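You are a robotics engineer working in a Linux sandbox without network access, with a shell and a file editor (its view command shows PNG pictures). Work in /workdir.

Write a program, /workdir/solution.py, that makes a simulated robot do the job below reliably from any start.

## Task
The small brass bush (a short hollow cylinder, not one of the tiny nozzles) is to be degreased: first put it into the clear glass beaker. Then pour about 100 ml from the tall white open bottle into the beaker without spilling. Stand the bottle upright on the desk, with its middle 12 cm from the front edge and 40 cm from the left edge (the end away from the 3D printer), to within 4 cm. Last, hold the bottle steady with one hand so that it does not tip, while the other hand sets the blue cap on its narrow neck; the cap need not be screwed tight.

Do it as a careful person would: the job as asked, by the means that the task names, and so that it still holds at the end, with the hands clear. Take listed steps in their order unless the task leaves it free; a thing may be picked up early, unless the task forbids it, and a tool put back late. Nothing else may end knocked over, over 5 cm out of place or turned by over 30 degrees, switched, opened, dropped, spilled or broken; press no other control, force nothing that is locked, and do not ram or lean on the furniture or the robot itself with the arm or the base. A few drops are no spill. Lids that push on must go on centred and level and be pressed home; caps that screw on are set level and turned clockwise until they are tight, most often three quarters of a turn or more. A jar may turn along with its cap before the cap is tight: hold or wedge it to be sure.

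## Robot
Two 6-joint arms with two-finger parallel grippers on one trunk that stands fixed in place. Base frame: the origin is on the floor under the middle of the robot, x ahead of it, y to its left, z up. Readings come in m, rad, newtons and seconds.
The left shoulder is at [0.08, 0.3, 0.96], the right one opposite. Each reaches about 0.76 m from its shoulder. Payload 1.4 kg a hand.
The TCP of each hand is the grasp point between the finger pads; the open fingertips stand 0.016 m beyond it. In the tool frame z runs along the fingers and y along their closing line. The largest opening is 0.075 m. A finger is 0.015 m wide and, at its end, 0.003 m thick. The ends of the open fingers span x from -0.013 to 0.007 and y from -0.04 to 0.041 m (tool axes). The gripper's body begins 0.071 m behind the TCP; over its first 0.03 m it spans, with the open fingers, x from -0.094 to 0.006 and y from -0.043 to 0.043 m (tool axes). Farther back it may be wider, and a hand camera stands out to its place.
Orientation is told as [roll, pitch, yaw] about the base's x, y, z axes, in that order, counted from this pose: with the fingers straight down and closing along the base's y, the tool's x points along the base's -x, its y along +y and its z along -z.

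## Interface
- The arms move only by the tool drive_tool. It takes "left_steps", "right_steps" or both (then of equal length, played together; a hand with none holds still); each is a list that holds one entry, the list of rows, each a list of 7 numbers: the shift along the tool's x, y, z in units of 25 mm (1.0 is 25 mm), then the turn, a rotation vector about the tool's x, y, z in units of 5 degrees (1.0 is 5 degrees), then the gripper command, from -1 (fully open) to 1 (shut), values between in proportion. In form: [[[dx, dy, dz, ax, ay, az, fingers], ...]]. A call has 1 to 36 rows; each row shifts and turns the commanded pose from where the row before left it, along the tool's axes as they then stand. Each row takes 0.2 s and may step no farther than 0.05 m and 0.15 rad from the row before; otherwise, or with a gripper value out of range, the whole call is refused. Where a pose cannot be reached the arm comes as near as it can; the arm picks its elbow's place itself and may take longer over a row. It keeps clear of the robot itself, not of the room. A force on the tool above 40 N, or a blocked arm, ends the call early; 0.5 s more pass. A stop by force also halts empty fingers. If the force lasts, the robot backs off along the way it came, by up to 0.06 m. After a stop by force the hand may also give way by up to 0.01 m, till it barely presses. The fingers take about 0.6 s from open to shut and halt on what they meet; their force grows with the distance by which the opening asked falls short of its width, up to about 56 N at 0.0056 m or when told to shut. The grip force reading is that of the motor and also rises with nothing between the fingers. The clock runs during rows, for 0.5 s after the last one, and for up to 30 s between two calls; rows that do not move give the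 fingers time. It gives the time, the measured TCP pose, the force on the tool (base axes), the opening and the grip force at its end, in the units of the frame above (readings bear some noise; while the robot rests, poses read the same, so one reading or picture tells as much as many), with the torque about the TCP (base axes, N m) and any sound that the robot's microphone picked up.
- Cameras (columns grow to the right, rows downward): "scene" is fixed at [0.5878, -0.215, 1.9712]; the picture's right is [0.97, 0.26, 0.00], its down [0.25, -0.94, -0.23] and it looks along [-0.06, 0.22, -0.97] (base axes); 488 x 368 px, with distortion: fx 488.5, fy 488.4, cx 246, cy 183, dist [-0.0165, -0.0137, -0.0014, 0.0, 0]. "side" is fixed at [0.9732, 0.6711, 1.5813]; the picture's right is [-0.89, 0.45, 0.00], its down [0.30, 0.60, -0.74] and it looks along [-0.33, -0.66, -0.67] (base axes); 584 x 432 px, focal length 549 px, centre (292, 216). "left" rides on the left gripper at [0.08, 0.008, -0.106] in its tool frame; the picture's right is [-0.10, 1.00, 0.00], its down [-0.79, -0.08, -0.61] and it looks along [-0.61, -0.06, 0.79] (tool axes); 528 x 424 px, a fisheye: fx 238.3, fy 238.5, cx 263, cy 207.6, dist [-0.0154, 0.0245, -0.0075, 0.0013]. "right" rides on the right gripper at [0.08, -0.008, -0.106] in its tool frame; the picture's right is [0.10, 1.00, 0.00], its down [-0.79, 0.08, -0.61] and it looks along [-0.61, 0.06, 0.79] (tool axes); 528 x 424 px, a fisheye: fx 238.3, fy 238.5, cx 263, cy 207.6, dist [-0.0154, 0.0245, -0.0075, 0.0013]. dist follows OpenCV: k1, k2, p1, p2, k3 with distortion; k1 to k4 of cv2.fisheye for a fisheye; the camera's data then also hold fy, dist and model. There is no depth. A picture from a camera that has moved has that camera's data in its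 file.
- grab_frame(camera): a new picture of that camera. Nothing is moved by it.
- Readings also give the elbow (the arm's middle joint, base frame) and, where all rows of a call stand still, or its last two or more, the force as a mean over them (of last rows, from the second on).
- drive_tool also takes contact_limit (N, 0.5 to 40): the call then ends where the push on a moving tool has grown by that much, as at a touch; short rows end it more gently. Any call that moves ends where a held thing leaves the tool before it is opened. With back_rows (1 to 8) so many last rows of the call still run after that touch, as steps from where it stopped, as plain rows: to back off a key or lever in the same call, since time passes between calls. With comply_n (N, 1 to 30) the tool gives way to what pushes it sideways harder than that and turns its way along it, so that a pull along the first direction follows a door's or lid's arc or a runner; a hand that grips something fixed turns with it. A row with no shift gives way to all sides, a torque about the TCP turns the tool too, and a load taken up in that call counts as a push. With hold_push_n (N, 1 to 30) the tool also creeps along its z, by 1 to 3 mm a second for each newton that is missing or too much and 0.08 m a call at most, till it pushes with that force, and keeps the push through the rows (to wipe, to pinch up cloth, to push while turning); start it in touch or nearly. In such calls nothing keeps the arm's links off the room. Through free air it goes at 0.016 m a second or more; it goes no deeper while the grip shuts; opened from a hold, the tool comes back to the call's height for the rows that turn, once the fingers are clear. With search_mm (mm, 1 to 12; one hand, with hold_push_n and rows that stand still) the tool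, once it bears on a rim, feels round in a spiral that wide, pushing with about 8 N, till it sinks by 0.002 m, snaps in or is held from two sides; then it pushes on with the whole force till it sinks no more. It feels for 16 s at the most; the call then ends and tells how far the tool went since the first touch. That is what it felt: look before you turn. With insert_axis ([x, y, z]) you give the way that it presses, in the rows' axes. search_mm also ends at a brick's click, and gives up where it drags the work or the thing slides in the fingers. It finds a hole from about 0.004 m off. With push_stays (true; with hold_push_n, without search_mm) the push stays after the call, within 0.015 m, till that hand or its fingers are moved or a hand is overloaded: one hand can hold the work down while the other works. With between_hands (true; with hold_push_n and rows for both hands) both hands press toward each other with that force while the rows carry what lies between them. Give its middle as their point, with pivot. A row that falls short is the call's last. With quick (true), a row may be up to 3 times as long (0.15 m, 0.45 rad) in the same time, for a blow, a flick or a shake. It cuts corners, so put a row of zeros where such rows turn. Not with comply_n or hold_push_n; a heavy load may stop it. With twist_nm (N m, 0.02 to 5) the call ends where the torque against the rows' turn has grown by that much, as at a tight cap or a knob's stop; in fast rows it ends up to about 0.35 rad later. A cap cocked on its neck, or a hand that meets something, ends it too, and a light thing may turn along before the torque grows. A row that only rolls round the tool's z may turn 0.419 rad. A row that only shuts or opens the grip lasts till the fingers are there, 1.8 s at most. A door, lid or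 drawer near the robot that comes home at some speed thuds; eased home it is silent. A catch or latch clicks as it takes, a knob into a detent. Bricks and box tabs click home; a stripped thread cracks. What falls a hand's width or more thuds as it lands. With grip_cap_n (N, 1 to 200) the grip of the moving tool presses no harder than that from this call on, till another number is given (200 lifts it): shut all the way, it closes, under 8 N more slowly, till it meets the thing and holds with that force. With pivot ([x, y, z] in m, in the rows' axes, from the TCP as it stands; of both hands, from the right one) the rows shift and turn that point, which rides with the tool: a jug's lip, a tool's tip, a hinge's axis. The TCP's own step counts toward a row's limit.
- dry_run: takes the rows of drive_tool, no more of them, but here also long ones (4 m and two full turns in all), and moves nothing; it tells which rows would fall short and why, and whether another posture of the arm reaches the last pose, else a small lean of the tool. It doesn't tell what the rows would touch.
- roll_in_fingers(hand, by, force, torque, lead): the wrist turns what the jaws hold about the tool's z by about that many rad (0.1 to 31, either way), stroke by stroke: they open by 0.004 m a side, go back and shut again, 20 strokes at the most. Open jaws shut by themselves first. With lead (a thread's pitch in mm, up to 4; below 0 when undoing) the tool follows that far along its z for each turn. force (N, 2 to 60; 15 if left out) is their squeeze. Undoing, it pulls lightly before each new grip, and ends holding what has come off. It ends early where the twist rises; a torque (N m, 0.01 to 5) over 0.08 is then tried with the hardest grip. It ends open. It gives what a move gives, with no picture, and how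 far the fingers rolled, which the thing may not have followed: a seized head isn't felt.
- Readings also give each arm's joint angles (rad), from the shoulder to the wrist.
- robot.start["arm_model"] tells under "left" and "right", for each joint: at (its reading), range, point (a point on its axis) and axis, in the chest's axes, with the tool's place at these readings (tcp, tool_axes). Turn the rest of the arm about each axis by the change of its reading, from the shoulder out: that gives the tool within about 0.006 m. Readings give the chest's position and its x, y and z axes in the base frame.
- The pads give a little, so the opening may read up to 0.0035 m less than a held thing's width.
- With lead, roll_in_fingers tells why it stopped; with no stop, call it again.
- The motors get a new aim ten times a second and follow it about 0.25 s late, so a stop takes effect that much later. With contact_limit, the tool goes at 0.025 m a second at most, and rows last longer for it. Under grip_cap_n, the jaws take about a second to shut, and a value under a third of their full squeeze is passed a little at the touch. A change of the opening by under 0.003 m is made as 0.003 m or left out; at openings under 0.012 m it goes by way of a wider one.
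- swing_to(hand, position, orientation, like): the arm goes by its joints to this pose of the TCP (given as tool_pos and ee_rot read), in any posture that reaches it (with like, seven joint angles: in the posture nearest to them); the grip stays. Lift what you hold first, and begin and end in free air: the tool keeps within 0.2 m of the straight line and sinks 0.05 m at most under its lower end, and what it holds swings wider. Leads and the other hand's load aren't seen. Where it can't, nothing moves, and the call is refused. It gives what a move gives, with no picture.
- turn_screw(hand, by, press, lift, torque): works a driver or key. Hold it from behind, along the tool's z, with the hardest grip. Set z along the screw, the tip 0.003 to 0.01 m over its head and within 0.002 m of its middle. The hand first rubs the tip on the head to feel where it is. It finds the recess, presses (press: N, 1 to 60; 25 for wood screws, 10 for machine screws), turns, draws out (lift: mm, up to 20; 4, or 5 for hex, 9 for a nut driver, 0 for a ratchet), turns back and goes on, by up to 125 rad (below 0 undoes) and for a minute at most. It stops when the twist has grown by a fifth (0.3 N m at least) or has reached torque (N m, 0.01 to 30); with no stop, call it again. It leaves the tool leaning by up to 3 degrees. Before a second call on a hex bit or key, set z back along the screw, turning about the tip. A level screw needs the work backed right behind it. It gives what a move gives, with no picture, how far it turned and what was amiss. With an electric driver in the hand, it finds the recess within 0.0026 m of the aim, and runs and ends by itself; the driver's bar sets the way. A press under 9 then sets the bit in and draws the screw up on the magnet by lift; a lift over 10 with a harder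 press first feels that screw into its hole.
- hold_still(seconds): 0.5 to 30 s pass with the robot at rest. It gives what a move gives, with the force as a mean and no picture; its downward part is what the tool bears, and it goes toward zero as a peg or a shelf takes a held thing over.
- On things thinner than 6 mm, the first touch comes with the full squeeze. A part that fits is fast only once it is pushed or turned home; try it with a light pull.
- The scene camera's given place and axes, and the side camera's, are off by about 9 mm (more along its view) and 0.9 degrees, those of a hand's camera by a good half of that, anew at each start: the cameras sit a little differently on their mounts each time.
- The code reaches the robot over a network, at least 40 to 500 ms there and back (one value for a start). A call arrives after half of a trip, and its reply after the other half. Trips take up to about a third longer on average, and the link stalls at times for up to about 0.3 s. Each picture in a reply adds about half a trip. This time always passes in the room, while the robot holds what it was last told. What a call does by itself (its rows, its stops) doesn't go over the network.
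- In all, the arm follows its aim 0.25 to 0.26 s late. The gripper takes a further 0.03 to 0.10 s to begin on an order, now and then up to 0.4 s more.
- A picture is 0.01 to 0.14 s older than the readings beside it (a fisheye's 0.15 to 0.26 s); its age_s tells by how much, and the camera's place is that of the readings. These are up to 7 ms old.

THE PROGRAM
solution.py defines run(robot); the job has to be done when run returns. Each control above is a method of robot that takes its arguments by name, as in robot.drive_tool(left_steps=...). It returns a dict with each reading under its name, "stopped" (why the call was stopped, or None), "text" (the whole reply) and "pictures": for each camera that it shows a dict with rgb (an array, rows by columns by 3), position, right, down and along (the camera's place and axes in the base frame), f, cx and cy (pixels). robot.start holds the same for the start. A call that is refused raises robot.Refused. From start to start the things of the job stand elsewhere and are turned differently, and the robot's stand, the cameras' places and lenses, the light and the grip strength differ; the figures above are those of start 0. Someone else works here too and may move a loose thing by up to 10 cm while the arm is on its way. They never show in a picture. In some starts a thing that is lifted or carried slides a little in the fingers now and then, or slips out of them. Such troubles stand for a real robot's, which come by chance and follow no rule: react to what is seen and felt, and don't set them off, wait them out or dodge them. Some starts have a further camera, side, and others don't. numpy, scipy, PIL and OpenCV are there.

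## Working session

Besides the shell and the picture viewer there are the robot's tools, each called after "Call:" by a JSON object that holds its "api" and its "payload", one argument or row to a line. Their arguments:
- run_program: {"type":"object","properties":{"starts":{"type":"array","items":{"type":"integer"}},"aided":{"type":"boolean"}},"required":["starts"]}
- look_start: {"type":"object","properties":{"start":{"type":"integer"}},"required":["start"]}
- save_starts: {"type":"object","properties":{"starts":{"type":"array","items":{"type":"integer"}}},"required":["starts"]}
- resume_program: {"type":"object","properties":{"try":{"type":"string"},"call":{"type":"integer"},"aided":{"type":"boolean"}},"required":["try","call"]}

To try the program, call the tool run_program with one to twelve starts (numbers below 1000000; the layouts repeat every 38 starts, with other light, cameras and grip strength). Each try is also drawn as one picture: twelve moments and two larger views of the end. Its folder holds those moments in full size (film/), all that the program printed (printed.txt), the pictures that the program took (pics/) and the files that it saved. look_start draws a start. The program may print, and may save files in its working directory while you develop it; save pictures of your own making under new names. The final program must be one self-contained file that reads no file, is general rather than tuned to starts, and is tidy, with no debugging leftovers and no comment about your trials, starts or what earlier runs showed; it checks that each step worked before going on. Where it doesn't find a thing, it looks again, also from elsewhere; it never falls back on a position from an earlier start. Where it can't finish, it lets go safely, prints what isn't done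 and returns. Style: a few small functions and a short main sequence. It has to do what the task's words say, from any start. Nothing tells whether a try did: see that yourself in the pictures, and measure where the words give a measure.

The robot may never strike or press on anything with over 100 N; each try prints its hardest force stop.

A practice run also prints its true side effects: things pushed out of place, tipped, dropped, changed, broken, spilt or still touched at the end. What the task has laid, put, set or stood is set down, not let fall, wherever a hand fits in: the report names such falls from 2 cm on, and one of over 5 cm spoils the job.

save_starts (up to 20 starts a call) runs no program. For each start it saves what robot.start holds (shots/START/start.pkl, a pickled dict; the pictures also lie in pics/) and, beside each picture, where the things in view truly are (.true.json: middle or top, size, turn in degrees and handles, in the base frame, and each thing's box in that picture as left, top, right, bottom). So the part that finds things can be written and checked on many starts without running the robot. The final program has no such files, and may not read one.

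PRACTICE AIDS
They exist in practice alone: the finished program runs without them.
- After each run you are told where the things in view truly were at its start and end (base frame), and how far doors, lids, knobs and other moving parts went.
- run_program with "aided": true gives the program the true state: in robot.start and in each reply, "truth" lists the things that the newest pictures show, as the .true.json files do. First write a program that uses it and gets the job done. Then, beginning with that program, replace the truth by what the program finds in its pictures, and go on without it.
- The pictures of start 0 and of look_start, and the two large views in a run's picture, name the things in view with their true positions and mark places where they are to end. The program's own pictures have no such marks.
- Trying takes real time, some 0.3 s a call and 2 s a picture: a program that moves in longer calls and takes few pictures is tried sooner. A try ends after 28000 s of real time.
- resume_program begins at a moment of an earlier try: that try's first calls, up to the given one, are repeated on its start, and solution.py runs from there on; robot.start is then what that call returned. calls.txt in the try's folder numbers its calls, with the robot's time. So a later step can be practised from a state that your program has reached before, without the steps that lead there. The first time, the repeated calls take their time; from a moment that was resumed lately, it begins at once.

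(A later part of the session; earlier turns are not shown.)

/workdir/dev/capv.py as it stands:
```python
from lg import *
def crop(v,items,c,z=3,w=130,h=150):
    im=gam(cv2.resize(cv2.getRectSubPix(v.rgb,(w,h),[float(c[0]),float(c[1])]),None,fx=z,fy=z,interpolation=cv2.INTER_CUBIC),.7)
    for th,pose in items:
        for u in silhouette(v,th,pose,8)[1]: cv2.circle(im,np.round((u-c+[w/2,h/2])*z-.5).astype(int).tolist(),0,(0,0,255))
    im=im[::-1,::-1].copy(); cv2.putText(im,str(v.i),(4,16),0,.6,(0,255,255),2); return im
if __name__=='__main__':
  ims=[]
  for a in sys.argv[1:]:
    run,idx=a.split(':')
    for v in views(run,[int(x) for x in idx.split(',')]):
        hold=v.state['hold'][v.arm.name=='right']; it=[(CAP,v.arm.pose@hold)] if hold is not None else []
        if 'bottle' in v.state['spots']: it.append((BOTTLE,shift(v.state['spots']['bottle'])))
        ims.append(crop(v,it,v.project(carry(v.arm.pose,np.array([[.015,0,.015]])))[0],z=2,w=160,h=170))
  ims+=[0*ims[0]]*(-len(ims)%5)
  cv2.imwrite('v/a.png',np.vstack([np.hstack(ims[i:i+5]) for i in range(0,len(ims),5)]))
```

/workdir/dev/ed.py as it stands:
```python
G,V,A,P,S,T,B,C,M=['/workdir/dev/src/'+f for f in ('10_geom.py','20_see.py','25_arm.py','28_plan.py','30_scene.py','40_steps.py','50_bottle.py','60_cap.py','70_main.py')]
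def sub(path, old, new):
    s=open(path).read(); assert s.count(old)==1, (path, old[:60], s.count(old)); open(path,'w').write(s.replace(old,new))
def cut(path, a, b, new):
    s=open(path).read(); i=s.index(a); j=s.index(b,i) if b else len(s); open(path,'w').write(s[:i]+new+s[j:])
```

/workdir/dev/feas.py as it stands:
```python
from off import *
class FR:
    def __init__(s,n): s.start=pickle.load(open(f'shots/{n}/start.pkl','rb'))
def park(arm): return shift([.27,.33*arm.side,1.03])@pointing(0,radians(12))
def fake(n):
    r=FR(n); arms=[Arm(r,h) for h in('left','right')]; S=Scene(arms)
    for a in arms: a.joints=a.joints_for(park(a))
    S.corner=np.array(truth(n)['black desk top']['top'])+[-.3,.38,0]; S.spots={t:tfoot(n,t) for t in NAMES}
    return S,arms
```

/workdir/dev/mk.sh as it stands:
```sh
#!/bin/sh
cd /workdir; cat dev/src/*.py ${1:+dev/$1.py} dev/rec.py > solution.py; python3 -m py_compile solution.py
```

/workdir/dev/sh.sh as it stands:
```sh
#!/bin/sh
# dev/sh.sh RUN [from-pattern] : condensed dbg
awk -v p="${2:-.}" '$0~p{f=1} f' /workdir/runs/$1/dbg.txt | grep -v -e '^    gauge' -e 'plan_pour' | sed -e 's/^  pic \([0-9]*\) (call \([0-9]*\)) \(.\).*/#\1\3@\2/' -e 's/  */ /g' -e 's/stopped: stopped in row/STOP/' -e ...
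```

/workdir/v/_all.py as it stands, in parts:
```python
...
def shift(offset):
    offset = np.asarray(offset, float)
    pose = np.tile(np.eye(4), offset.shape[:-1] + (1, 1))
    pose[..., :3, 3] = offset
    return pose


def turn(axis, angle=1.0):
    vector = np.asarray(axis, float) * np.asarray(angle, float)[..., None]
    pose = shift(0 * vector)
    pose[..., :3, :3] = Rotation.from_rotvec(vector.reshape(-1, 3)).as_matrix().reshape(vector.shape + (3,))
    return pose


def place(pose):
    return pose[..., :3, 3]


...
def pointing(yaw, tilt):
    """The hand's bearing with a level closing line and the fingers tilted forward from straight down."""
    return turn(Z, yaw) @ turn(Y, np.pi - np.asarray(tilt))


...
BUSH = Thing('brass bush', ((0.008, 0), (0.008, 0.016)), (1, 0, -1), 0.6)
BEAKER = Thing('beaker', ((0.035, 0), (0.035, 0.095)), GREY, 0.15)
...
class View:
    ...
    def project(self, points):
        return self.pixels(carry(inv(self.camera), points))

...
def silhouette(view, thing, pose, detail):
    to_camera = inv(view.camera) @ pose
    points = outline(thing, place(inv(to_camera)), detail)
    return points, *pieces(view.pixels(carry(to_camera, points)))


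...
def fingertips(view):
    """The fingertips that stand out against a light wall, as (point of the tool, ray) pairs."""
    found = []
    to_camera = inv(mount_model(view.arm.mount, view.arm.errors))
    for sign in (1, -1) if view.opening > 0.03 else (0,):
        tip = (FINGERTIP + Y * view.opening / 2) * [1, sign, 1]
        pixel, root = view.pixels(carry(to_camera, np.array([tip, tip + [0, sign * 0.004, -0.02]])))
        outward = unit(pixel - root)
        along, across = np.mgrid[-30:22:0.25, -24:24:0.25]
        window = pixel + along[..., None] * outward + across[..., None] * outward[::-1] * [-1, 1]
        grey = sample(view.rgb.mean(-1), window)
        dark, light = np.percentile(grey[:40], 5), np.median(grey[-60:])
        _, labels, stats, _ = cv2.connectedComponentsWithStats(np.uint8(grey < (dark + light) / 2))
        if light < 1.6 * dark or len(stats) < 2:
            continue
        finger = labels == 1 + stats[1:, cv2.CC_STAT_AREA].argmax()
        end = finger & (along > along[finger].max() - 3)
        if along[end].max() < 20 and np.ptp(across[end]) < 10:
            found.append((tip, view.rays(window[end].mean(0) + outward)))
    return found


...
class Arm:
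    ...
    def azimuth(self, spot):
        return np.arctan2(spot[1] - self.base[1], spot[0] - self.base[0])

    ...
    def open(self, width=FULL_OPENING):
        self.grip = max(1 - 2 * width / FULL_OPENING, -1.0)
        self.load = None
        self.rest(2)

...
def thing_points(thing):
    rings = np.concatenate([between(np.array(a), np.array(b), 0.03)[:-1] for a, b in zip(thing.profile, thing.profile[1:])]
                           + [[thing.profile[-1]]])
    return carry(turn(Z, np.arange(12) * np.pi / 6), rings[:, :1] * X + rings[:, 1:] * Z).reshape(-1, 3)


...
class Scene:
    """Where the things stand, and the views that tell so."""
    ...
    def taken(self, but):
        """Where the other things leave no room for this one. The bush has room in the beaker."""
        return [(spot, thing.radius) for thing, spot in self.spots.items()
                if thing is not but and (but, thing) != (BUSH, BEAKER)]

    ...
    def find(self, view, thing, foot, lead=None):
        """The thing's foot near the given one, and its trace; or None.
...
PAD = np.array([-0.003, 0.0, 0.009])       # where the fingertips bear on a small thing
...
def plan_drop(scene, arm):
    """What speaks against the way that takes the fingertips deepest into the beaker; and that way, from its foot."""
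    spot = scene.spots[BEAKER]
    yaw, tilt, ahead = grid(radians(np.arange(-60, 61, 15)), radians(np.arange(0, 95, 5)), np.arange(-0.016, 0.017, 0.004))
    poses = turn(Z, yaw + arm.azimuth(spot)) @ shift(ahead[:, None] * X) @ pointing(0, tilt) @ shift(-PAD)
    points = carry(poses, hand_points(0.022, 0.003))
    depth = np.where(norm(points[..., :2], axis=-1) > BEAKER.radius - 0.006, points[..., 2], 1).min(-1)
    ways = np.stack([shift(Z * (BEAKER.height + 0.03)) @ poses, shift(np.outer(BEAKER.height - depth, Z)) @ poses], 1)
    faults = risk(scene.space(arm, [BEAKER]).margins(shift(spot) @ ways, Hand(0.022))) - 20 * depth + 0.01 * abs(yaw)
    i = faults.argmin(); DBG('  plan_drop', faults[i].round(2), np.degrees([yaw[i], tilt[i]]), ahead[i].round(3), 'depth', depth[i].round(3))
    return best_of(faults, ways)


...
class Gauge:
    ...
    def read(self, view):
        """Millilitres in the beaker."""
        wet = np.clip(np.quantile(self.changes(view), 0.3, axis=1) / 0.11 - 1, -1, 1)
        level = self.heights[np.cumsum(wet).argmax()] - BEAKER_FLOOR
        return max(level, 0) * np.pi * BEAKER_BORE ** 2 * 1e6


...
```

```bash
cd /workdir && sh dev/sh.sh mock_start16 | tail -22; python3 - <<'EOF'
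import re
s=open('/workdir/runs/mock_start16/dbg.txt').read(); i=s.index('watch beaker'); print(re.findall(r'pic (\d+)',s[:i])[-1])
EOF
```

```text
 plan_bush 0.5 right 0.04 yaw,tilt,roll [22 56 0] z 0.0255 elbow [70 53 38]
#14r@54  watch brass bush 1.0 1.0 [-5.4 -1.8 1.9]
#15r@56  glance brass bush 1.0 1.0 [-4.7 -2.1 2.1] elbow 70.0
 at [-0 -0 -0]
#16r@62  glance brass bush 1.0 1.0 [-0.6 -0.4 -0.5] elbow 57.0
 at [-0 -0 -0]
 land [0 0 -5] elbow 44.0
 land [0 0 -5] elbow 44.0
 land [0 0 -5] elbow 44.0
 landed [0 0 -15]
 grasped 0.015
 plan_drop 0.22 [0 85] -0.016 depth -0.008
#17r@75  find beaker 0.21 0.44 [-0.027 -0.085 0]
 watch beaker 0.21 0.07 None
SETBACK the beaker is not where it was
 [call 76 stopped: slip]
#18l@79 #19l@82 #20l@87  seek brass bush left 1.0 [0.685 0.1595 0.75]
#21l@91 #22l@94 #23l@99  seek beaker left 0.3664717276452041 [0.723 0.1545 0.75]
#24r@103 #25r@106 #26r@109  seek beaker right 0.35261644156124594 [0.7185 0.178 0.75]
#27l@113 #28l@116 #29l@119  seek beaker left 0.4131534791146776 [0.408 -0.22 0.75]
#30r@123 #31r@126 #32r@129  seek beaker right 0.3062882455822289 [0.7425 0.2955 0.75]
TROUBLE the beaker is not found
17
```

```bash
cd /workdir && python3 dev/lg.py mock_start16 pics 17,21,22,24,25,26 0.9
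```

```text
(no output)
```

View /workdir/v/a.png

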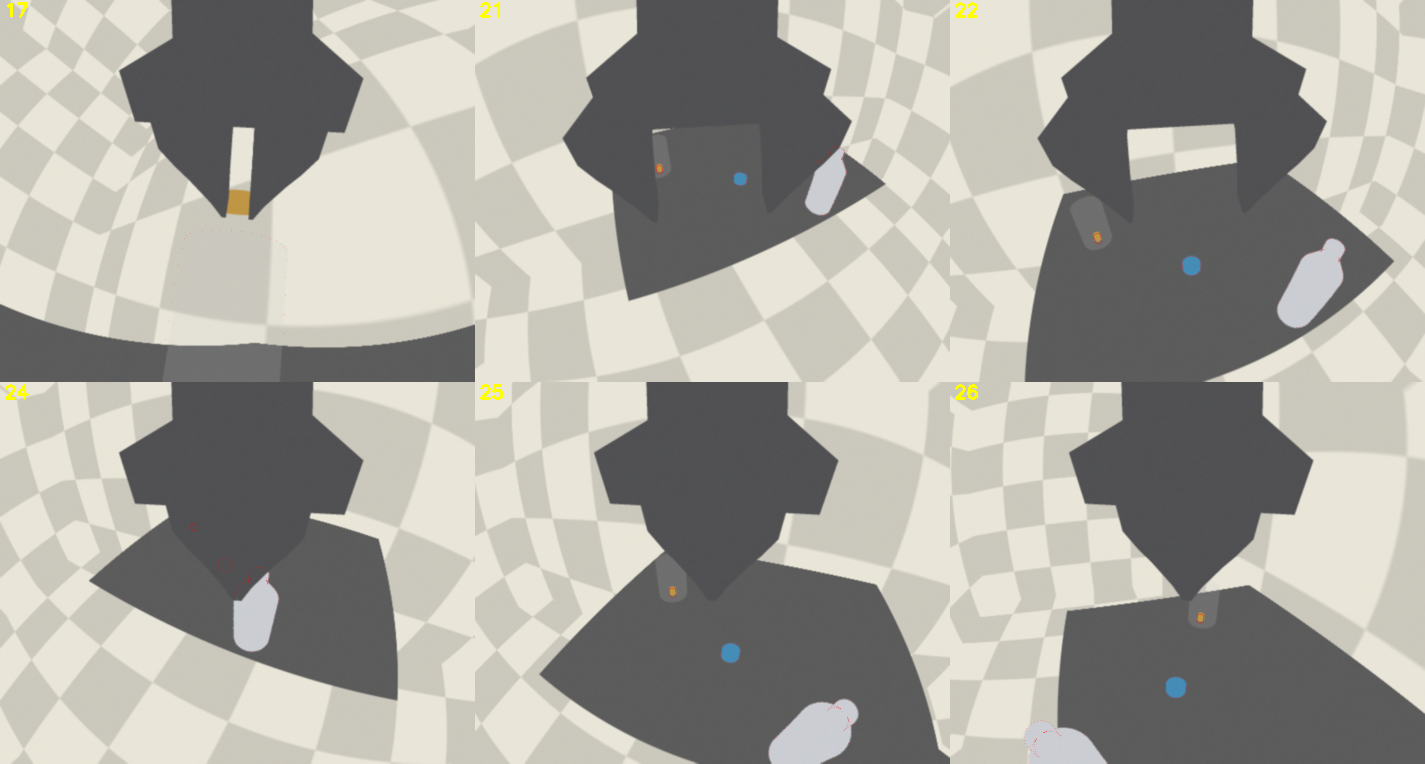

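```bash
cd /workdir && python3 - <<'EOF'
import sys; sys.path.insert(0,'/workdir/dev')
from ed import *
sub(T,'''    poses = turn(Z, yaw + arm.azimuth(spot)) @ shift(ahead[:, None] * X) @ pointing(0, tilt) @ shift(-PAD)
''','''    steep = np.minimum(tilt, radians(40))           # from a flat hand the beaker would be seen before the light wall
    poses, lookouts = (turn(Z, yaw + arm.azimuth(spot)) @ shift(np.outer(ahead - 0.36 * (np.sin(tilt) - np.sin(t)), X))
                       @ pointing(0, t) @ shift(-PAD) for t in (tilt, steep))
''')
sub(T,"shift(Z * (BEAKER.height + 0.03)) @ poses,","shift(Z * (BEAKER.height + 0.035)) @ lookouts,")
sub(S,"(but, thing) != (BUSH, BEAKER)","{but, thing} != {BUSH, BEAKER}")
sub(S,'''                    continue
                views = []
''','''                    continue
                if arm.load is None:
                    arm.open()
                views = []
''')
EOF
sh dev/mk.sh; (timeout 570 python3 dev/t16.py -2 16 30 23 6 35 32 > v/f0b.txt 2>&1 &  timeout 400 python3 dev/mock.py 16 slip:bush:9 | tail; wait); cut -c1-90 v/f0b.txt; grep -c NOROUTE v/f0b.txt
```

```text
  EVENT ['slip', 'bush', '9'] call 61
  [call 80 drive_tool stopped: slip]
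Setback: the brass bush does not stay in the fingers.
  grip brass bush [-7.84 -2.99 -0.1018]
  grip bottle [4.009 -7.954 81.94]
Poured about 97 ml.
  grip cap [-6.052 -3.484 -0.3958]
  grip bottle [0.03341 -0.2612 84.4]
The job is done.
mock 16 calls 234 pics 70 cpu 74 | bush in True ml 92 goal off 5 seated True held [None, None]
16 -2 bush 1.37 r t58 r30 e53/37 | drop 0.76 e35 | bottle 0.28 l | pour 0.15 e55 | watch 0
30 -2 bush 0.92 l t60 r30 e50/31 | drop 0.22 e46 | bottle 1.36 l | pour 1.19 e36 | watch 0
23 -2 bush 0.11 l t48 r0 e57/58 | drop 0.09 e50 | bottle 0.45 l | pour 0.28 e39 | watch 0.
6 -2 bush 0.05 l t52 r0 e48/39 | drop -0.07 e54 | bottle 0.21 r | pour 0.14 e51 | watch 0.
35 -2 bush 0.64 l t60 r30 e37/37 | drop -0.26 e59 | bottle 0.16 l | pour 0.13 e50 | watch 
32 -2 bush 0.17 l t56 r0 e52/37 | drop -0.07 e54 | bottle 0.18 r | pour 0.16 e59 | watch 0
0
```

Call:
{"api": "run_program", "payload": {
  "starts": [51,63,68,47,38,73,54,48],
  "aided": true
}}

```text
start 51: the program ran to its end; ended at 411 s after 277 calls; force stops 0; side effects: none; picture: runs/017_start51/film.png
truly, at the start (base frame, m): brass bush middle [0.739, 0.052, 0.758], turned 27.0 degrees; lab beaker middle [0.389, 0.17, 0.797], turned 52.0 degrees; alcohol bottle middle [0.293, -0.072, 0.827], turned 22.0 degrees; black desk top top [0.55, -0.03, 0.75], turned -90.0 degrees; alcohol bottle cap middle [0.429, 0.03, 0.758], turned -90.0 degrees; spray button middle [0.478, -0.34, 0.858], slid to -0.0 (shut 0.0, open 0.004); spray bottle middle [0.478, -0.34, 0.798], turned -142.0 degrees; pennant key tag middle [0.408, 0.258, 0.753], turned -137.0 degrees; printed test tower middle [0.536, -0.288, 0.871], turned -82.0 degrees; pencil middle [0.477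, -0.274, 0.754], turned -108.0 degrees; sticky note middle [0.312, -0.234, 0.754], its own corners [[0.271, -0.2, 0.753], [0.277, -0.275, 0.753], [0.352, -0.269, 0.754], [0.346, -0.194, 0.754]], 100% lying open; sticky note pad middle [0.311, -0.235, 0.751], turned -85.0 degrees; pennant key tag middle [0.5, 0.237, 0.753], turned -142.0 degrees; rubber grommet middle [0.38, 0.473, 0.753], turned 0.0 degrees; head end stop middle [0.505, -0.481, 0.942], slid to -0.0 (shut 0.0, open 0.002); spray cap middle [0.306, -0.478, 0.764], turned -90.0 degrees
truly, at the end (base frame, m): brass bush middle [0.378, 0.174, 0.762], turned 45.0 degrees; lab beaker middle [0.389, 0.17, 0.797], turned 52.0 degrees; alcohol bottle middle [0.374, -0.043, 0.827], turned -3.0 degrees; black desk top top [0.55, -0.03, 0.75], turned -90.0 degrees; alcohol bottle cap middle [0.374, -0.043, 0.903], turned -172.0 degrees; spray button middle [0.478, -0.34, 0.858], slid to -0.0 (shut 0.0, open 0.004); print head lead middle [0.516, -0.459, 1.046]; sticky note middle [0.312, -0.234, 0.754], its own corners [[0.271, -0.2, 0.753], [0.277, -0.275, 0.753], [0.352, -0.269, 0.754], [0.346, -0.194, 0.754]], 100% lying open; sticky note pad middle [0.311, -0.235, 0.751], turned -85.0 degrees; spray cap middle [0.306, -0.478, 0.764], turned -90.0 degrees; print head middle [0.488, -0.528, 0.925], slid to 0.0 (shut 0.0, open 0.17); printed test tower middle [0.536, -0.288, 0.871], turned -82.0 degrees; spray bottle middle [0.478, -0.34, 0.798], turned -142.0 degrees; pennant key tag middle [0.408, 0.258, 0.753], turned -137.0 degrees; rubber grommet middle [0.38, 0.473, 0.753], turned 0.0 degrees; pencil middle [0.477, -0.274, 0.754], turned -108.0 degrees
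truly, parts that move: spray button slides from 0 (shut) to 4 (open) mm: -0 at the start, -0 to -0 on the way, -0 at the end; head end stop slides from 0 (shut) to 2 (open) mm: -0 at the start, -0 to -0 on the way, -0 at the end; print head slides from 0 (shut) to 170 (open) mm: 0 at the start, 0 to 0 on the way, 0 at the end; gantry end stop slides from 0 (shut) to 2 (open) mm: -0 at the start, -0 to -0 on the way, -0 at the end; right box flap turns from 0 (shut) to 255 (open) degrees: 246 at the start, 246 to 246 on the way, 246 at the end; taped box flap turns from 0 (shut) to 255 (open) degrees: 238 at the start, 238 to 238 on the way, 238 at the end; printer power switch turns from -12 (shut) to 12 (open) degrees: -12 at the start, -12 to -12 on the way, -12 at the end
Poured about 100 ml.
The job is done.

start 63: the program ran to its end; ended at 703 s after 473 calls; force stops 0; side effects: none; picture: runs/017_start63/film.png
truly, at the start (base frame, m): brass bush middle [0.77, 0.174, 0.758], turned 84.0 degrees; lab beaker middle [0.678, 0.072, 0.797], turned -10.0 degrees; alcohol bottle middle [0.527, -0.076, 0.827], turned -9.0 degrees; black desk top top [0.75, -0.03, 0.75], turned -90.0 degrees; alcohol bottle cap middle [0.52, 0.077, 0.758], turned -90.0 degrees; sticky note middle [0.512, -0.234, 0.754], its own corners [[0.471, -0.2, 0.753], [0.477, -0.275, 0.753], [0.552, -0.269, 0.754], [0.546, -0.194, 0.754]], 100% lying open; sticky note pad middle [0.511, -0.235, 0.751], turned -85.0 degrees; spray cap middle [0.506, -0.478, 0.764], turned -90.0 degrees; pennant key tag middle [0.608, 0.258, 0.753], turned -137.0 degrees; rubber grommet middle [0.58, 0.473, 0.753], turned 0.0 degrees; spray button middle [0.678, -0.34, 0.858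], slid to -0.0 (shut 0.0, open 0.004); spray bottle middle [0.678, -0.34, 0.798], turned -142.0 degrees; pencil middle [0.677, -0.274, 0.754], turned -108.0 degrees; pennant key tag middle [0.7, 0.237, 0.753], turned -142.0 degrees; printed test tower middle [0.736, -0.288, 0.871], turned -82.0 degrees; print head middle [0.688, -0.528, 0.925], slid to 0.0 (shut 0.0, open 0.17)
truly, at the end (base frame, m): brass bush middle [0.662, 0.081, 0.762], turned 36.0 degrees; lab beaker middle [0.678, 0.072, 0.797], turned -10.0 degrees; alcohol bottle middle [0.569, -0.056, 0.827], turned -8.0 degrees; black desk top top [0.75, -0.03, 0.75], turned -90.0 degrees; alcohol bottle cap middle [0.569, -0.056, 0.903], turned -61.0 degrees; sticky note middle [0.512, -0.234, 0.754], its own corners [[0.471, -0.2, 0.753], [0.477, -0.275, 0.753], [0.552, -0.269, 0.754], [0.546, -0.194, 0.754]], 100% lying open; sticky note pad middle [0.511, -0.235, 0.751], turned -85.0 degrees; spray cap middle [0.506, -0.478, 0.764], turned -90.0 degrees; rubber grommet middle [0.58, 0.473, 0.753], turned 0.0 degrees; spray button middle [0.678, -0.34, 0.858], slid to -0.0 (shut 0.0, open 0.004); pennant key tag middle [0.608, 0.258, 0.753], turned -137.0 degrees
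truly, parts that move: spray button slides from 0 (shut) to 4 (open) mm: -0 at the start, -0 to -0 on the way, -0 at the end; print head slides from 0 (shut) to 170 (open) mm: 0 at the start, 0 to 0 on the way, 0 at the end; gantry end stop slides from 0 (shut) to 2 (open) mm: -0 at the start, -0 to -0 on the way, -0 at the end; right box flap turns from 0 (shut) to 255 (open) degrees: 246 at the start, 246 to 246 on the way, 246 at the end; taped box flap turns from 0 (shut) to 255 (open) degrees: 238 at the start, 238 to 238 on the way, 238 at the end
Poured about 95 ml.
Setback: the cap does not sink over the neck.
The job is done.

start 68: the program ran to its end; ended at 479 s after 259 calls; force stops 0; side effects: none; picture: runs/017_start68/film.png
truly, at the start (base frame, m): brass bush middle [0.753, 0.109, 0.758], turned -8.0 degrees; lab beaker middle [0.771, 0.014, 0.797], turned 57.0 degrees; alcohol bottle middle [0.451, -0.053, 0.827], turned -155.0 degrees; black desk top top [0.7, -0.03, 0.75], turned -90.0 degrees; alcohol bottle cap middle [0.593, 0.03, 0.758], turned -90.0 degrees; sticky note middle [0.462, -0.234, 0.754], its own corners [[0.421, -0.2, 0.753], [0.427, -0.275, 0.753], [0.502, -0.269, 0.754], [0.496, -0.194, 0.754]], 100% lying open; sticky note pad middle [0.461, -0.235, 0.751], turned -85.0 degrees; pennant key tag middle [0.558, 0.258, 0.753], turned -137.0 degrees; spray cap middle [0.456, -0.478, 0.764], turned -90.0 degrees; spray button middle [0.628, -0.34, 0.858], slid to -0.0 (shut 0.0, open 0.004); spray bottle middle [0.628, -0.34, 0.798], turned -142.0 degrees; rubber grommet middle [0.53, 0.473, 0.753], turned 0.0 degrees; pencil middle [0.627, -0.274, 0.754], turned -108.0 degrees; printed test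 tower middle [0.686, -0.288, 0.871], turned -82.0 degrees; pennant key tag middle [0.65, 0.237, 0.753], turned -142.0 degrees; head end stop middle [0.655, -0.481, 0.942], slid to -0.0 (shut 0.0, open 0.002)
truly, at the end (base frame, m): brass bush middle [0.606, 0.061, 0.758], turned -76.0 degrees; lab beaker middle [0.771, 0.013, 0.797], turned 57.0 degrees; alcohol bottle middle [0.45, -0.054, 0.827], turned -156.0 degrees; black desk top top [0.7, -0.03, 0.75], turned -90.0 degrees; alcohol bottle cap middle [0.578, 0.028, 0.758], turned -83.0 degrees; sticky note middle [0.462, -0.234, 0.754], its own corners [[0.421, -0.2, 0.753], [0.427, -0.275, 0.753], [0.502, -0.269, 0.754], [0.496, -0.194, 0.754]], 100% lying open; sticky note pad middle [0.461, -0.235, 0.751], turned -85.0 degrees; spray cap middle [0.456, -0.478, 0.764], turned -90.0 degrees; spray button middle [0.628, -0.34, 0.858], slid to -0.0 (shut 0.0, open 0.004); rubber grommet middle [0.53, 0.473, 0.753], turned 0.0 degrees; pennant key tag middle [0.558, 0.258, 0.753], turned -137.0 degrees; print head lead middle [0.666, -0.459, 1.046]; head end stop middle [0.655, -0.481, 0.942], slid to -0.0 (shut 0.0, open 0.002); spray bottle middle [0.628, -0.34, 0.798], turned -142.0 degrees; print head middle [0.638, -0.528, 0.925], slid to 0.0 (shut 0.0, open 0.17); printed test tower middle [0.686, -0.288, 0.871], turned -82.0 degrees
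truly, parts that move: spray button slides from 0 (shut) to 4 (open) mm: -0 at the start, -0 to -0 on the way, -0 at the end; head end stop slides from 0 (shut) to 2 (open) mm: -0 at the start, -0 to -0 on the way, -0 at the end; print head slides from 0 (shut) to 170 (open) mm: 0 at the start, 0 to 0 on the way, 0 at the end; gantry end stop slides from 0 (shut) to 2 (open) mm: -0 at the start, -0 to -0 on the way, -0 at the end
Setback: the bush is not seen in the beaker.
Setback: the brass bush is not where it was.
Setback: the brass bush is not reached.
Setback: the brass bush is not where it was.
Setback: the brass bush is not where it was.
Setback: the brass bush is not where it was.
Setback: the brass bush is not reached.
Setback: the brass bush is not where it was.
Stopped: the brass bush is not where it was. Not done: put the bush into the beaker; pour 100 ml into the beaker; stand the bottle at its place; set the cap on the bottle.

start 47: the program ran to its end; ended at 402 s after 215 calls; force stops 0; side effects: none; picture: runs/017_start47/film.png
truly, at the start (base frame, m): brass bush middle [0.711, 0.064, 0.758], turned 97.0 degrees; lab beaker middle [0.569, 0.089, 0.797], turned 125.0 degrees; alcohol bottle middle [0.541, -0.195, 0.827], turned 69.0 degrees; black desk top top [0.75, -0.08, 0.75], turned -90.0 degrees; alcohol bottle cap middle [0.578, -0.02, 0.758], turned -90.0 degrees; sticky note middle [0.512, -0.284, 0.754], its own corners [[0.471, -0.25, 0.753], [0.477, -0.325, 0.753], [0.552, -0.319, 0.754], [0.546, -0.244, 0.754]], 100% lying open; sticky note pad middle [0.511, -0.285, 0.751], turned -85.0 degrees; rubber grommet middle [0.58, 0.423, 0.753], turned 0.0 degrees; pennant key tag middle [0.608, 0.208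, 0.753], turned -137.0 degrees; spray cap middle [0.506, -0.528, 0.764], turned -90.0 degrees; spray button middle [0.678, -0.39, 0.858], slid to -0.0 (shut 0.0, open 0.004); spray bottle middle [0.678, -0.39, 0.798], turned -142.0 degrees; pencil middle [0.677, -0.324, 0.754], turned -108.0 degrees; printed test tower middle [0.736, -0.338, 0.871], turned -82.0 degrees; pennant key tag middle [0.7, 0.187, 0.753], turned -142.0 degrees; nozzle packet middle [0.718, -0.152, 0.757], turned -140.0 degrees
truly, at the end (base frame, m): brass bush middle [0.722, 0.052, 0.758], turned 103.0 degrees; lab beaker middle [0.54, 0.096, 0.797], turned 128.0 degrees; alcohol bottle middle [0.541, -0.195, 0.827], turned 69.0 degrees; black desk top top [0.75, -0.08, 0.75], turned -90.0 degrees; alcohol bottle cap middle [0.578, -0.02, 0.758], turned -90.0 degrees; sticky note middle [0.512, -0.284, 0.754], its own corners [[0.471, -0.25, 0.753], [0.477, -0.325, 0.753], [0.552, -0.319, 0.754], [0.546, -0.244, 0.754]], 100% lying open; sticky note pad middle [0.511, -0.285, 0.751], turned -85.0 degrees; spray cap middle [0.506, -0.528, 0.764], turned -90.0 degrees; rubber grommet middle [0.58, 0.423, 0.753], turned 0.0 degrees; pennant key tag middle [0.608, 0.208, 0.753], turned -137.0 degrees; spray button middle [0.678, -0.39, 0.858], slid to -0.0 (shut 0.0, open 0.004)
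truly, parts that move: spray button slides from 0 (shut) to 4 (open) mm: -0 at the start, -0 to -0 on the way, -0 at the end; print head slides from 0 (shut) to 170 (open) mm: 0 at the start, 0 to 0 on the way, 0 at the end; gantry end stop slides from 0 (shut) to 2 (open) mm: -0 at the start, -0 to -0 on the way, -0 at the end; right box flap turns from 0 (shut) to 255 (open) degrees: 246 at the start, 246 to 246 on the way, 246 at the end
Setback: the brass bush does not stay in the fingers.
Setback: the brass bush is not reached.
Setback: the brass bush does not stay in the fingers.
Setback: the brass bush does not stay in the fingers.
Setback: the brass bush is not reached.
Setback: the brass bush is not reached.
  [call 192 drive_tool stopped: stopped in row 22 (left hand): the arm was blocked; the commanded pose is now the measured one]
  [call 195 drive_tool stopped: stopped in row 22 (left hand): the arm was blocked; the commanded pose is now the measured one]
Setback: the brass bush is not reached.
Stopped: the bush is out of reach. Not done: put the bush into the beaker; pour 100 ml into the beaker; stand the bottle at its place; set the cap on the bottle.

start 38: the program ran to its end; ended at 380 s after 283 calls; force stops 0; side effects: none; picture: runs/017_start38/film.png
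truly, at the start (base frame, m): brass bush middle [0.754, 0.148, 0.758], turned 34.0 degrees; lab beaker middle [0.525, 0.121, 0.797], turned 68.0 degrees; alcohol bottle middle [0.6, -0.148, 0.827], turned -15.0 degrees; black desk top top [0.75, -0.08, 0.75], turned -90.0 degrees; alcohol bottle cap middle [0.566, -0.02, 0.758], turned -90.0 degrees; sticky note middle [0.512, -0.284, 0.754], its own corners [[0.471, -0.25, 0.753], [0.477, -0.325, 0.753], [0.552, -0.319, 0.754], [0.546, -0.244, 0.754]], 100% lying open; sticky note pad middle [0.511, -0.285, 0.751], turned -85.0 degrees; rubber grommet middle [0.58, 0.423, 0.753], turned 0.0 degrees; pennant key tag middle [0.608, 0.208, 0.753], turned -137.0 degrees; spray cap middle [0.506, -0.528, 0.764], turned -90.0 degrees; spray button middle [0.678, -0.39, 0.858], slid to -0.0 (shut 0.0, open 0.004); spray bottle middle [0.678, -0.39, 0.798], turned -142.0 degrees; pencil middle [0.677, -0.324, 0.754], turned -108.0 degrees; printed test tower middle [0.736, -0.338, 0.871], turned -82.0 degrees; pennant key tag middle [0.7, 0.187, 0.753], turned -142.0 degrees; nozzle packet middle [0.718, -0.152, 0.757], turned -140.0 degrees
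truly, at the end (base frame, m): brass bush middle [0.544, 0.124, 0.762], turned -170.0 degrees; lab beaker middle [0.525, 0.122, 0.797], turned 68.0 degrees; alcohol bottle middle [0.568, -0.096, 0.827], turned -5.0 degrees; black desk top top [0.75, -0.08, 0.75], turned -90.0 degrees; alcohol bottle cap middle [0.568, -0.096, 0.903], turned -115.0 degrees; sticky note middle [0.51, -0.273, 0.755], its own corners [[0.485, -0.226, 0.754], [0.463, -0.298, 0.753], [0.535, -0.32, 0.755], [0.555, -0.249, 0.752]], 100% lying open; sticky note pad middle [0.515, -0.286, 0.751], turned -90.0 degrees; spray cap middle [0.506, -0.528, 0.764], turned -90.0 degrees; rubber grommet middle [0.58, 0.423, 0.753], turned 0.0 degrees; spray button middle [0.678, -0.39, 0.858], slid to -0.0 (shut 0.0, open 0.004)
truly, parts that move: spray button slides from 0 (shut) to 4 (open) mm: -0 at the start, -0 to -0 on the way, -0 at the end; head end stop slides from 0 (shut) to 2 (open) mm: -0 at the start, -0 to -0 on the way, -0 at the end; print head slides from 0 (shut) to 170 (open) mm: 0 at the start, 0 to 0 on the way, 0 at the end; gantry end stop slides from 0 (shut) to 2 (open) mm: -0 at the start, -0 to -0 on the way, -0 at the end; right box flap turns from 0 (shut) to 255 (open) degrees: 246 at the start, 246 to 246 on the way, 246 at the end; printer power switch turns from -12 (shut) to 12 (open) degrees: -12 at the start, -12 to -12 on the way, -12 at the end
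Poured about 100 ml.
The job is done.

start 73: the program ran to its end; ended at 395 s after 223 calls; force stops 3, the hardest at 40 N; side effects: none; picture: runs/017_start73/film.png
truly, at the start (base frame, m): brass bush middle [0.702, 0.038, 0.758], turned -79.0 degrees; lab beaker middle [0.629, 0.12, 0.797], turned 12.0 degrees; alcohol bottle middle [0.352, 0.068, 0.827], turned 147.0 degrees; black desk top top [0.6, 0.02, 0.75], turned -90.0 degrees; alcohol bottle cap middle [0.45, 0.08, 0.758], turned -90.0 degrees; spray button middle [0.528, -0.29, 0.858], slid to -0.0 (shut 0.0, open 0.004); pennant key tag middle [0.458, 0.308, 0.753], turned -137.0 degrees; spray bottle middle [0.528, -0.29, 0.798], turned -142.0 degrees; spray cap middle [0.356, -0.428, 0.764], turned -90.0 degrees; sticky note middle [0.362, -0.184, 0.754], its own corners [[0.321, -0.15, 0.753], [0.327, -0.225, 0.753], [0.402, -0.219, 0.754], [0.396, -0.144, 0.754]], 100% lying open; sticky note pad middle [0.361, -0.185, 0.751], turned -85.0 degrees; printed test tower middle [0.586, -0.238, 0.871], turned -82.0 degrees; pencil middle [0.527, -0.224, 0.754], turned -108.0 degrees; pennant key tag middle [0.55, 0.287, 0.753], turned -142.0 degrees; head end stop middle [0.555, -0.431, 0.942], slid to -0.0 (shut 0.0, open 0.002); gantry end stop middle [0.613, -0.374, 0.886], slid to -0.0 (shut 0.0, open 0.002)
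truly, at the end (base frame, m): brass bush middle [0.702, 0.037, 0.758], turned -79.0 degrees; lab beaker middle [0.629, 0.12, 0.797], turned 12.0 degrees; alcohol bottle middle [0.352, 0.068, 0.827], turned 147.0 degrees; black desk top top [0.6, 0.02, 0.75], turned -90.0 degrees; alcohol bottle cap middle [0.45, 0.08, 0.758], turned -90.0 degrees; spray cap middle [0.356, -0.428, 0.764], turned -90.0 degrees; print head lead middle [0.566, -0.409, 1.046]; spray button middle [0.528, -0.29, 0.858], slid to -0.0 (shut 0.0, open 0.004); print head middle [0.538, -0.478, 0.925], slid to 0.0 (shut 0.0, open 0.17); sticky note middle [0.362, -0.184, 0.754], its own corners [[0.321, -0.15, 0.753], [0.327, -0.225, 0.753], [0.402, -0.219, 0.754], [0.396, -0.144, 0.754]], 100% lying open; sticky note pad middle [0.361, -0.185, 0.751], turned -85.0 degrees; pennant key tag middle [0.458, 0.308, 0.753], turned -137.0 degrees; spray bottle middle [0.528, -0.29, 0.798], turned -142.0 degrees; printed test tower middle [0.586, -0.238, 0.871], turned -82.0 degrees; rubber grommet middle [0.43, 0.523, 0.753], turned 0.0 degrees; gantry end stop middle [0.613, -0.374, 0.886], slid to -0.0 (shut 0.0, open 0.002)
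truly, parts that move: spray button slides from 0 (shut) to 4 (open) mm: -0 at the start, -0 to -0 on the way, -0 at the end; head end stop slides from 0 (shut) to 2 (open) mm: -0 at the start, -0 to -0 on the way, -0 at the end; gantry end stop slides from 0 (shut) to 2 (open) mm: -0 at the start, -0 to -0 on the way, -0 at the end; print head slides from 0 (shut) to 170 (open) mm: 0 at the start, 0 to 0 on the way, 0 at the end; printer gantry slides from 0 (shut) to 200 (open) mm: -0 at the start, -0 to -0 on the way, -0 at the end
  [call 58 drive_tool stopped: stopped in row 12 (right hand): the force on the tool passed its limit at 40 N (the readings are from after the stop); the commanded pose is now the measured one]
Setback: the brass bush is not reached.
Setback: the brass bush is not reached.
Setback: the brass bush is not reached.
  [call 127 drive_tool stopped: stopped in row 10 (right hand): the force on the tool passed its limit at 40 N (the readings are from after the stop); the commanded pose is now the measured one]
Setback: the brass bush is not reached.
Setback: the brass bush is not reached.
Setback: the brass bush is not reached.
Setback: the brass bush is not reached.
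  [call 218 drive_tool stopped: stopped in row 9 (right hand): the force on the tool passed its limit at 40 N (the readings are from after the stop); the commanded pose is now the measured one]
Setback: the brass bush is not reached.
Stopped: the brass bush is not reached. Not done: put the bush into the beaker; pour 100 ml into the beaker; stand the bottle at its place; set the cap on the bottle.

start 54: the program ran to its end; ended at 115 s after 65 calls; force stops 0; side effects: none; picture: runs/017_start54/film.png
truly, at the start (base frame, m): brass bush middle [0.717, -0.032, 0.758], turned -112.0 degrees; lab beaker middle [0.691, 0.161, 0.797], turned -3.0 degrees; alcohol bottle middle [0.396, -0.151, 0.827], turned 19.0 degrees; black desk top top [0.65, -0.08, 0.75], turned -90.0 degrees; alcohol bottle cap middle [0.553, -0.02, 0.758], turned -90.0 degrees; sticky note middle [0.412, -0.284, 0.754], its own corners [[0.371, -0.25, 0.753], [0.377, -0.325, 0.753], [0.452, -0.319, 0.754], [0.446, -0.244, 0.754]], 100% lying open; sticky note pad middle [0.411, -0.285, 0.751], turned -85.0 degrees; rubber grommet middle [0.48, 0.423, 0.753], turned 0.0 degrees; pennant key tag middle [0.508, 0.208, 0.753], turned -137.0 degrees; spray button middle [0.578, -0.39, 0.858], slid to -0.0 (shut 0.0, open 0.004); spray bottle middle [0.578, -0.39, 0.798], turned -142.0 degrees; pencil middle [0.577, -0.324, 0.754], turned -108.0 degrees; printed test tower middle [0.636, -0.338, 0.871], turned -82.0 degrees; spray cap middle [0.406, -0.528, 0.764], turned -90.0 degrees; pennant key tag middle [0.6, 0.187, 0.753], turned -142.0 degrees; nozzle packet middle [0.618, -0.152, 0.757], turned -140.0 degrees
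truly, at the end (base frame, m): brass bush middle [0.804, -0.017, 0.758], turned -109.0 degrees; lab beaker middle [0.691, 0.161, 0.797], turned -3.0 degrees; alcohol bottle middle [0.396, -0.151, 0.827], turned 19.0 degrees; black desk top top [0.65, -0.08, 0.75], turned -90.0 degrees; alcohol bottle cap middle [0.553, -0.02, 0.758], turned -90.0 degrees; sticky note middle [0.412, -0.284, 0.754], its own corners [[0.371, -0.25, 0.753], [0.377, -0.325, 0.753], [0.452, -0.319, 0.754], [0.446, -0.244, 0.754]], 100% lying open; sticky note pad middle [0.411, -0.285, 0.751], turned -85.0 degrees; spray cap middle [0.406, -0.528, 0.764], turned -90.0 degrees; spray button middle [0.578, -0.39, 0.858], slid to -0.0 (shut 0.0, open 0.004); rubber grommet middle [0.48, 0.423, 0.753], turned 0.0 degrees; pennant key tag middle [0.508, 0.208, 0.753], turned -137.0 degrees; print head lead middle [0.616, -0.509, 1.046]; spray bottle middle [0.578, -0.39, 0.798], turned -142.0 degrees; printed test tower middle [0.636, -0.338, 0.871], turned -82.0 degrees; pencil middle [0.577, -0.324, 0.754], turned -108.0 degrees; print head middle [0.588, -0.578, 0.925], slid to 0.0 (shut 0.0, open 0.17)
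truly, parts that move: spray button slides from 0 (shut) to 4 (open) mm: -0 at the start, -0 to -0 on the way, -0 at the end; head end stop slides from 0 (shut) to 2 (open) mm: -0 at the start, -0 to -0 on the way, -0 at the end; gantry end stop slides from 0 (shut) to 2 (open) mm: -0 at the start, -0 to -0 on the way, -0 at the end; print head slides from 0 (shut) to 170 (open) mm: 0 at the start, 0 to 0 on the way, 0 at the end; taped box flap turns from 0 (shut) to 255 (open) degrees: 238 at the start, 238 to 238 on the way, 238 at the end
Setback: the brass bush is not reached.
Setback: the brass bush is not where it was.
Stopped: the bush is out of reach. Not done: put the bush into the beaker; pour 100 ml into the beaker; stand the bottle at its place; set the cap on the bottle.

start 48: the program ran to its end; ended at 1154 s after 1021 calls; force stops 0; side effects: none; picture: runs/017_start48/film.png
truly, at the start (base frame, m): brass bush middle [0.66, 0.036, 0.758], turned 175.0 degrees; lab beaker middle [0.592, 0.095, 0.797], turned -5.0 degrees; alcohol bottle middle [0.475, -0.171, 0.827], turned 165.0 degrees; black desk top top [0.7, -0.08, 0.75], turned -90.0 degrees; alcohol bottle cap middle [0.47, 0.02, 0.758], turned -90.0 degrees; sticky note middle [0.462, -0.284, 0.754], its own corners [[0.421, -0.25, 0.753], [0.427, -0.325, 0.753], [0.502, -0.319, 0.754], [0.496, -0.244, 0.754]], 100% lying open; sticky note pad middle [0.461, -0.285, 0.751], turned -85.0 degrees; rubber grommet middle [0.53, 0.423, 0.753], turned 0.0 degrees; pennant key tag middle [0.558, 0.208, 0.753], turned -137.0 degrees; spray button middle [0.628, -0.39, 0.858], slid to -0.0 (shut 0.0, open 0.004); spray cap middle [0.456, -0.528, 0.764], turned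 -90.0 degrees; spray bottle middle [0.628, -0.39, 0.798], turned -142.0 degrees; pencil middle [0.627, -0.324, 0.754], turned -108.0 degrees; printed test tower middle [0.686, -0.338, 0.871], turned -82.0 degrees; pennant key tag middle [0.65, 0.187, 0.753], turned -142.0 degrees; nozzle packet middle [0.668, -0.152, 0.757], turned -140.0 degrees
truly, at the end (base frame, m): brass bush middle [0.601, 0.1, 0.762], turned -177.0 degrees; lab beaker middle [0.592, 0.095, 0.797], turned -5.0 degrees; alcohol bottle middle [0.524, -0.096, 0.827], turned -147.0 degrees; black desk top top [0.7, -0.08, 0.75], turned -90.0 degrees; alcohol bottle cap middle [0.524, -0.096, 0.904], turned -125.0 degrees; sticky note middle [0.462, -0.284, 0.754], its own corners [[0.421, -0.25, 0.753], [0.427, -0.325, 0.753], [0.502, -0.319, 0.754], [0.496, -0.244, 0.754]], 100% lying open; spray cap middle [0.456, -0.528, 0.764], turned -90.0 degrees; rubber grommet middle [0.53, 0.423, 0.753], turned 0.0 degrees; spray button middle [0.628, -0.39, 0.858], slid to -0.0 (shut 0.0, open 0.004); pennant key tag middle [0.558, 0.208, 0.753], turned -137.0 degrees; spray bottle middle [0.628, -0.39, 0.798], turned -142.0 degrees; print head lead middle [0.666, -0.509, 1.046]
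truly, parts that move: spray button slides from 0 (shut) to 4 (open) mm: -0 at the start, -0 to -0 on the way, -0 at the end; head end stop slides from 0 (shut) to 2 (open) mm: -0 at the start, -0 to -0 on the way, -0 at the end; gantry end stop slides from 0 (shut) to 2 (open) mm: -0 at the start, -0 to -0 on the way, -0 at the end; print head slides from 0 (shut) to 170 (open) mm: 0 at the start, 0 to 0 on the way, 0 at the end; right box flap turns from 0 (shut) to 255 (open) degrees: 246 at the start, 246 to 246 on the way, 246 at the end; printer power switch turns from -12 (shut) to 12 (open) degrees: -12 at the start, -12 to -12 on the way, -12 at the end; printer gantry slides from 0 (shut) to 200 (open) mm: -0 at the start, -0 to -0 on the way, -0 at the end
Poured about 98 ml.
Setback: the cap does not sink over the neck.
Setback: the cap does not sink over the neck.
Setback: the cap does not sink over the neck.
Setback: the cap does not sink over the neck.
Setback: the cap does not sink over the neck.
The job is done.
```

```bash
cd /workdir; sh dev/sh.sh 017_start47 | grep -v plan_drop | head -48; echo; sh dev/sh.sh 017_start73 | grep -v plan_drop | head -24
```

```text
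#0l@5 #1l@8 #2l@11 #3l@15 #4l@18 #5r@22 #6r@25 #7r@28 #8r@32 #9r@35 bottle 0.92 cap 1.0 brass bush 0.75 beaker 0.9 [0.446 0.298 0.75] [3, 3]
 plan_bush 0.49 left 0.04 yaw,tilt,roll [-30 58 -0] z 0.0295 elbow [55 42 30]
#10l@46  watch brass bush 1.0 0.82 [-4.8 0.1 1.1]
#11l@50  glance brass bush 1.0 0.73 [2 -2.1 -1.7] elbow 55.0
 at [0.2 -0.1 -0.8]
#12l@56  glance brass bush 1.0 0.76 [2 -0.4 1.7] elbow 41.0
 at [-3.7 1 -9.2]
 land [3.9 0.3 3] elbow 19.0
 land [2.7 -1.5 1.9] elbow 19.0
 landed [2.9 -0.2 -4.3]
 grasped 0.0
SETBACK the brass bush does not stay in the fingers
 plan_bush 0.43 left 0.04 yaw,tilt,roll [-30 58 0] z 0.0295 elbow [56 44 32]
 TRUE MOVE brass bush [11 -12 0] [0.722 0.052 0.758] 0
 TRUE MOVE beaker [-11 2 0] [0.558 0.091 0.797] 0
#13l@79  find bottle 0.29 0.42 [0.124 0.008 0]
 watch brass bush 1.0 0.8 [8.5 -10.8 1.3]
 find beaker 0.4 0.55 [0.056 -0.085 0]
#14l@86  glance brass bush 1.0 0.8 [9.6 -9.8 1.2] elbow 56.0
SETBACK the brass bush is not reached
 plan_bush 0.43 left 0.04 yaw,tilt,roll [-30 58 -0] z 0.0295 elbow [57 45 34]
#15l@96  watch brass bush 1.0 0.8 [7.8 -10.3 0.9]
 find beaker 0.37 0.58 [0.055 -0.08 0]
#16l@102  glance brass bush 1.0 0.78 [4.1 -2.8 -0.4] elbow 54.0
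 at [-0.6 0.4 -2.8]
#17l@112  glance brass bush 1.0 0.75 [5.6 -2.2 -2] elbow 36.0
 at [-1.3 0.8 18.1]
 land [-2.7 0.7 -11] elbow 23.0
 land [-0.1 -0.1 -7.3] elbow 18.0
 land [-0.6 0 -5.6] elbow 21.0
 landed [-4.8 1.5 -5.8]
 grasped 0.0
SETBACK the brass bush does not stay in the fingers
 plan_bush 0.54 left 0.04 yaw,tilt,roll [-30 58 -0] z 0.0295 elbow [55 42 29]
 TRUE MOVE beaker [-18 5 0] [0.54 0.096 0.797] 0
#18l@132  watch brass bush 1.0 0.8 [4.6 -5 -0.9]
#19l@135  glance brass bush 1.0 0.78 [2.4 -2.1 -0.4] elbow 53.0
 at [0.5 0.3 -1.5]
#20l@145  glance brass bush 1.0 0.77 [6.4 -1.2 -1.9] elbow 34.0
 at [-13.3 3.9 -6.9]
 land [1.9 -1 2.2] elbow 22.0
 land [0.4 0.5 -4.2] elbow 20.0
 land [3.2 -0.1 3.4] elbow 23.0
 landed [-7.7 3.3 -5.5]
 grasped 0.0
SETBACK the brass bush does not stay in the fingers
 plan_bush 0.85 left 0.03 yaw,tilt,roll [-30 58 20] z 0.0234 elbow [32 32 30]
#21l@169  watch brass bush 1.0 0.72 [10.4 -3.7 -0.6]

#0l@5 #1l@8 #2l@11 #3l@15 #4l@18 #5r@22 #6r@25 #7r@28 #8r@32 #9r@35 bottle 0.75 cap 0.99 brass bush 0.87 beaker 0.87 [0.294 0.4 0.75] [3, 3]
 plan_bush 0.27 right 0.03 yaw,tilt,roll [8 56 20] z 0.0239 elbow [70 53 38]
#10r@46  watch brass bush 1.0 0.79 [-3.7 -0.2 -0.4]
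#11r@49  glance brass bush 1.0 0.64 [-2.1 -0.6 0.8] elbow 70.0
 at [0.6 0 -0.5]
#12r@55  glance brass bush 1.0 0.65 [9.4 2.3 -2.5] elbow 54.0
 [call 58 STOP 12 (right hand):  40 N 
SETBACK the brass bush is not reached
 plan_bush 0.29 right 0.03 yaw,tilt,roll [8 56 20] z 0.0239 elbow [69 52 37]
#13r@71  watch brass bush 1.0 0.68 [-2.2 -0.6 0.7]
#14r@73  glance brass bush 1.0 0.79 [-2.2 -0.5 0.9] elbow 69.0
 at [-0.4 0.6 -0.1]
#15r@79  glance brass bush 1.0 0.72 [13.2 1.8 -2.9] elbow 53.0
SETBACK the brass bush is not reached
 plan_bush 0.31 right 0.03 yaw,tilt,roll [8 56 20] z 0.0239 elbow [69 52 37]
#16r@92  watch brass bush 1.0 0.6 [-1.8 -0.4 1]
#17r@94  glance brass bush 1.0 0.61 [-1.9 -0.3 1] elbow 69.0
 at [0.3 -0 0.3]
#18r@102  glance brass bush 1.0 0.72 [13.3 1.8 -2.7] elbow 52.0
SETBACK the brass bush is not reached
 plan_bush 0.33 right 0.03 yaw,tilt,roll [8 56 20] z 0.0239 elbow [69 52 36]
#19r@116  watch brass bush 1.0 0.57 [-2 -0.8 1.3]
#20r@118  glance brass bush 1.0 0.68 [-2.2 -0.7 1.2] elbow 69.0
 at [0.7 0.2 0.5]
```

```bash
cd /workdir && cat > dev/bv.py <<'EOF'
# python3 dev/bv.py THING RUN:i,j ... crops round a thing with expected (red) and fitted (green) outline
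from capv import *
th={t.name.split()[-1]:t for t in NAMES}[sys.argv[1]]; ims=[]
for a in sys.argv[2:]:
    run,idx=a.split(':')
    for v in views(run,[int(x) for x in idx.split(',')]):
        spot=v.state['spots'][th.name]; S=Scene([v.arm,v.other]); f=S.find(v,th,spot); c=v.project(spot[None]+Z*th.height/2)[0]; w=int(np.ptp(v.project(spot+thing_points(th)),axis=0).max()*1.1+30); z=320/w
        im=gam(cv2.resize(cv2.getRectSubPix(v.rgb,(w,w),[float(c[0]),float(c[1])]),(320,320),interpolation=cv2.INTER_CUBIC),.6)
        for p,col in ((spot,(0,0,255)),)+(((f[0],(0,255,0)),) if f else ()):
            for u in silhouette(v,th,shift(p),6)[1]: cv2.circle(im,np.round((u-c+w/2)*z-.5).astype(int).tolist(),1,col,-1)
        im=im[::-1,::-1].copy(); cv2.putText(im,run[9:]+':%d'%v.i,(4,16),0,.6,(0,255,255),2); ims.append(im)
        print(run,v.i,'eye',(place(v.camera)-spot)*1e3,'found',f and (f[0]-spot)*1e3,S.last)
ims+=[0*ims[0]]*(-len(ims)%5)
cv2.imwrite('v/a.png',np.vstack([np.hstack(ims[i:i+5]) for i in range(0,len(ims),5)]))
EOF
python3 dev/bv.py bush 017_start73:14,15 017_start47:11,12,14,17,20 017_start38:11,12 017_start51:12
```

```text
017_start73 14 eye [-193.8 -21.4  83.5] found [ -2.2  -0.5   0.9] (np.float64(1.0), np.float64(0.79))
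017_start73 15 eye [-165.5  -5.0  39.5] found [  9.4   1.3  -1.6] (np.float64(1.0), np.float64(0.69))
017_start47 11 eye [-142.8  94.6  79.2] found [  2.0  -2.1  -1.7] (np.float64(1.0), np.float64(0.73))
017_start47 12 eye [-123.6  85.0  37.0] found [  4.0  -2.5   0.0] (np.float64(1.0), np.float64(0.76))
017_start47 14 eye [-141.3  93.4  83.1] found [  9.6  -9.8   1.2] (np.float64(1.0), np.float64(0.8))
017_start47 17 eye [-122.3  85.4  36.9] found [  9.8  -5.1  -2.4] (np.float64(1.0), np.float64(0.75))
017_start47 20 eye [-122.3  87.0  36.7] found [  8.8  -3.3  -2.2] (np.float64(1.0), np.float64(0.77))
017_start38 11 eye [-139.7 -14.1  69.2] found [  1.9   0.2  -0.9] (np.float64(1.0), np.float64(0.75))
017_start38 12 eye [-138.0 -15.6  31.9] found [  7.0   0.7  -0.3] (np.float64(1.0), np.float64(0.84))
017_start51 12 eye [-122.0 115.5  80.9] found [ -5.3   0.6   1.1] (np.float64(1.0), np.float64(0.76))
```

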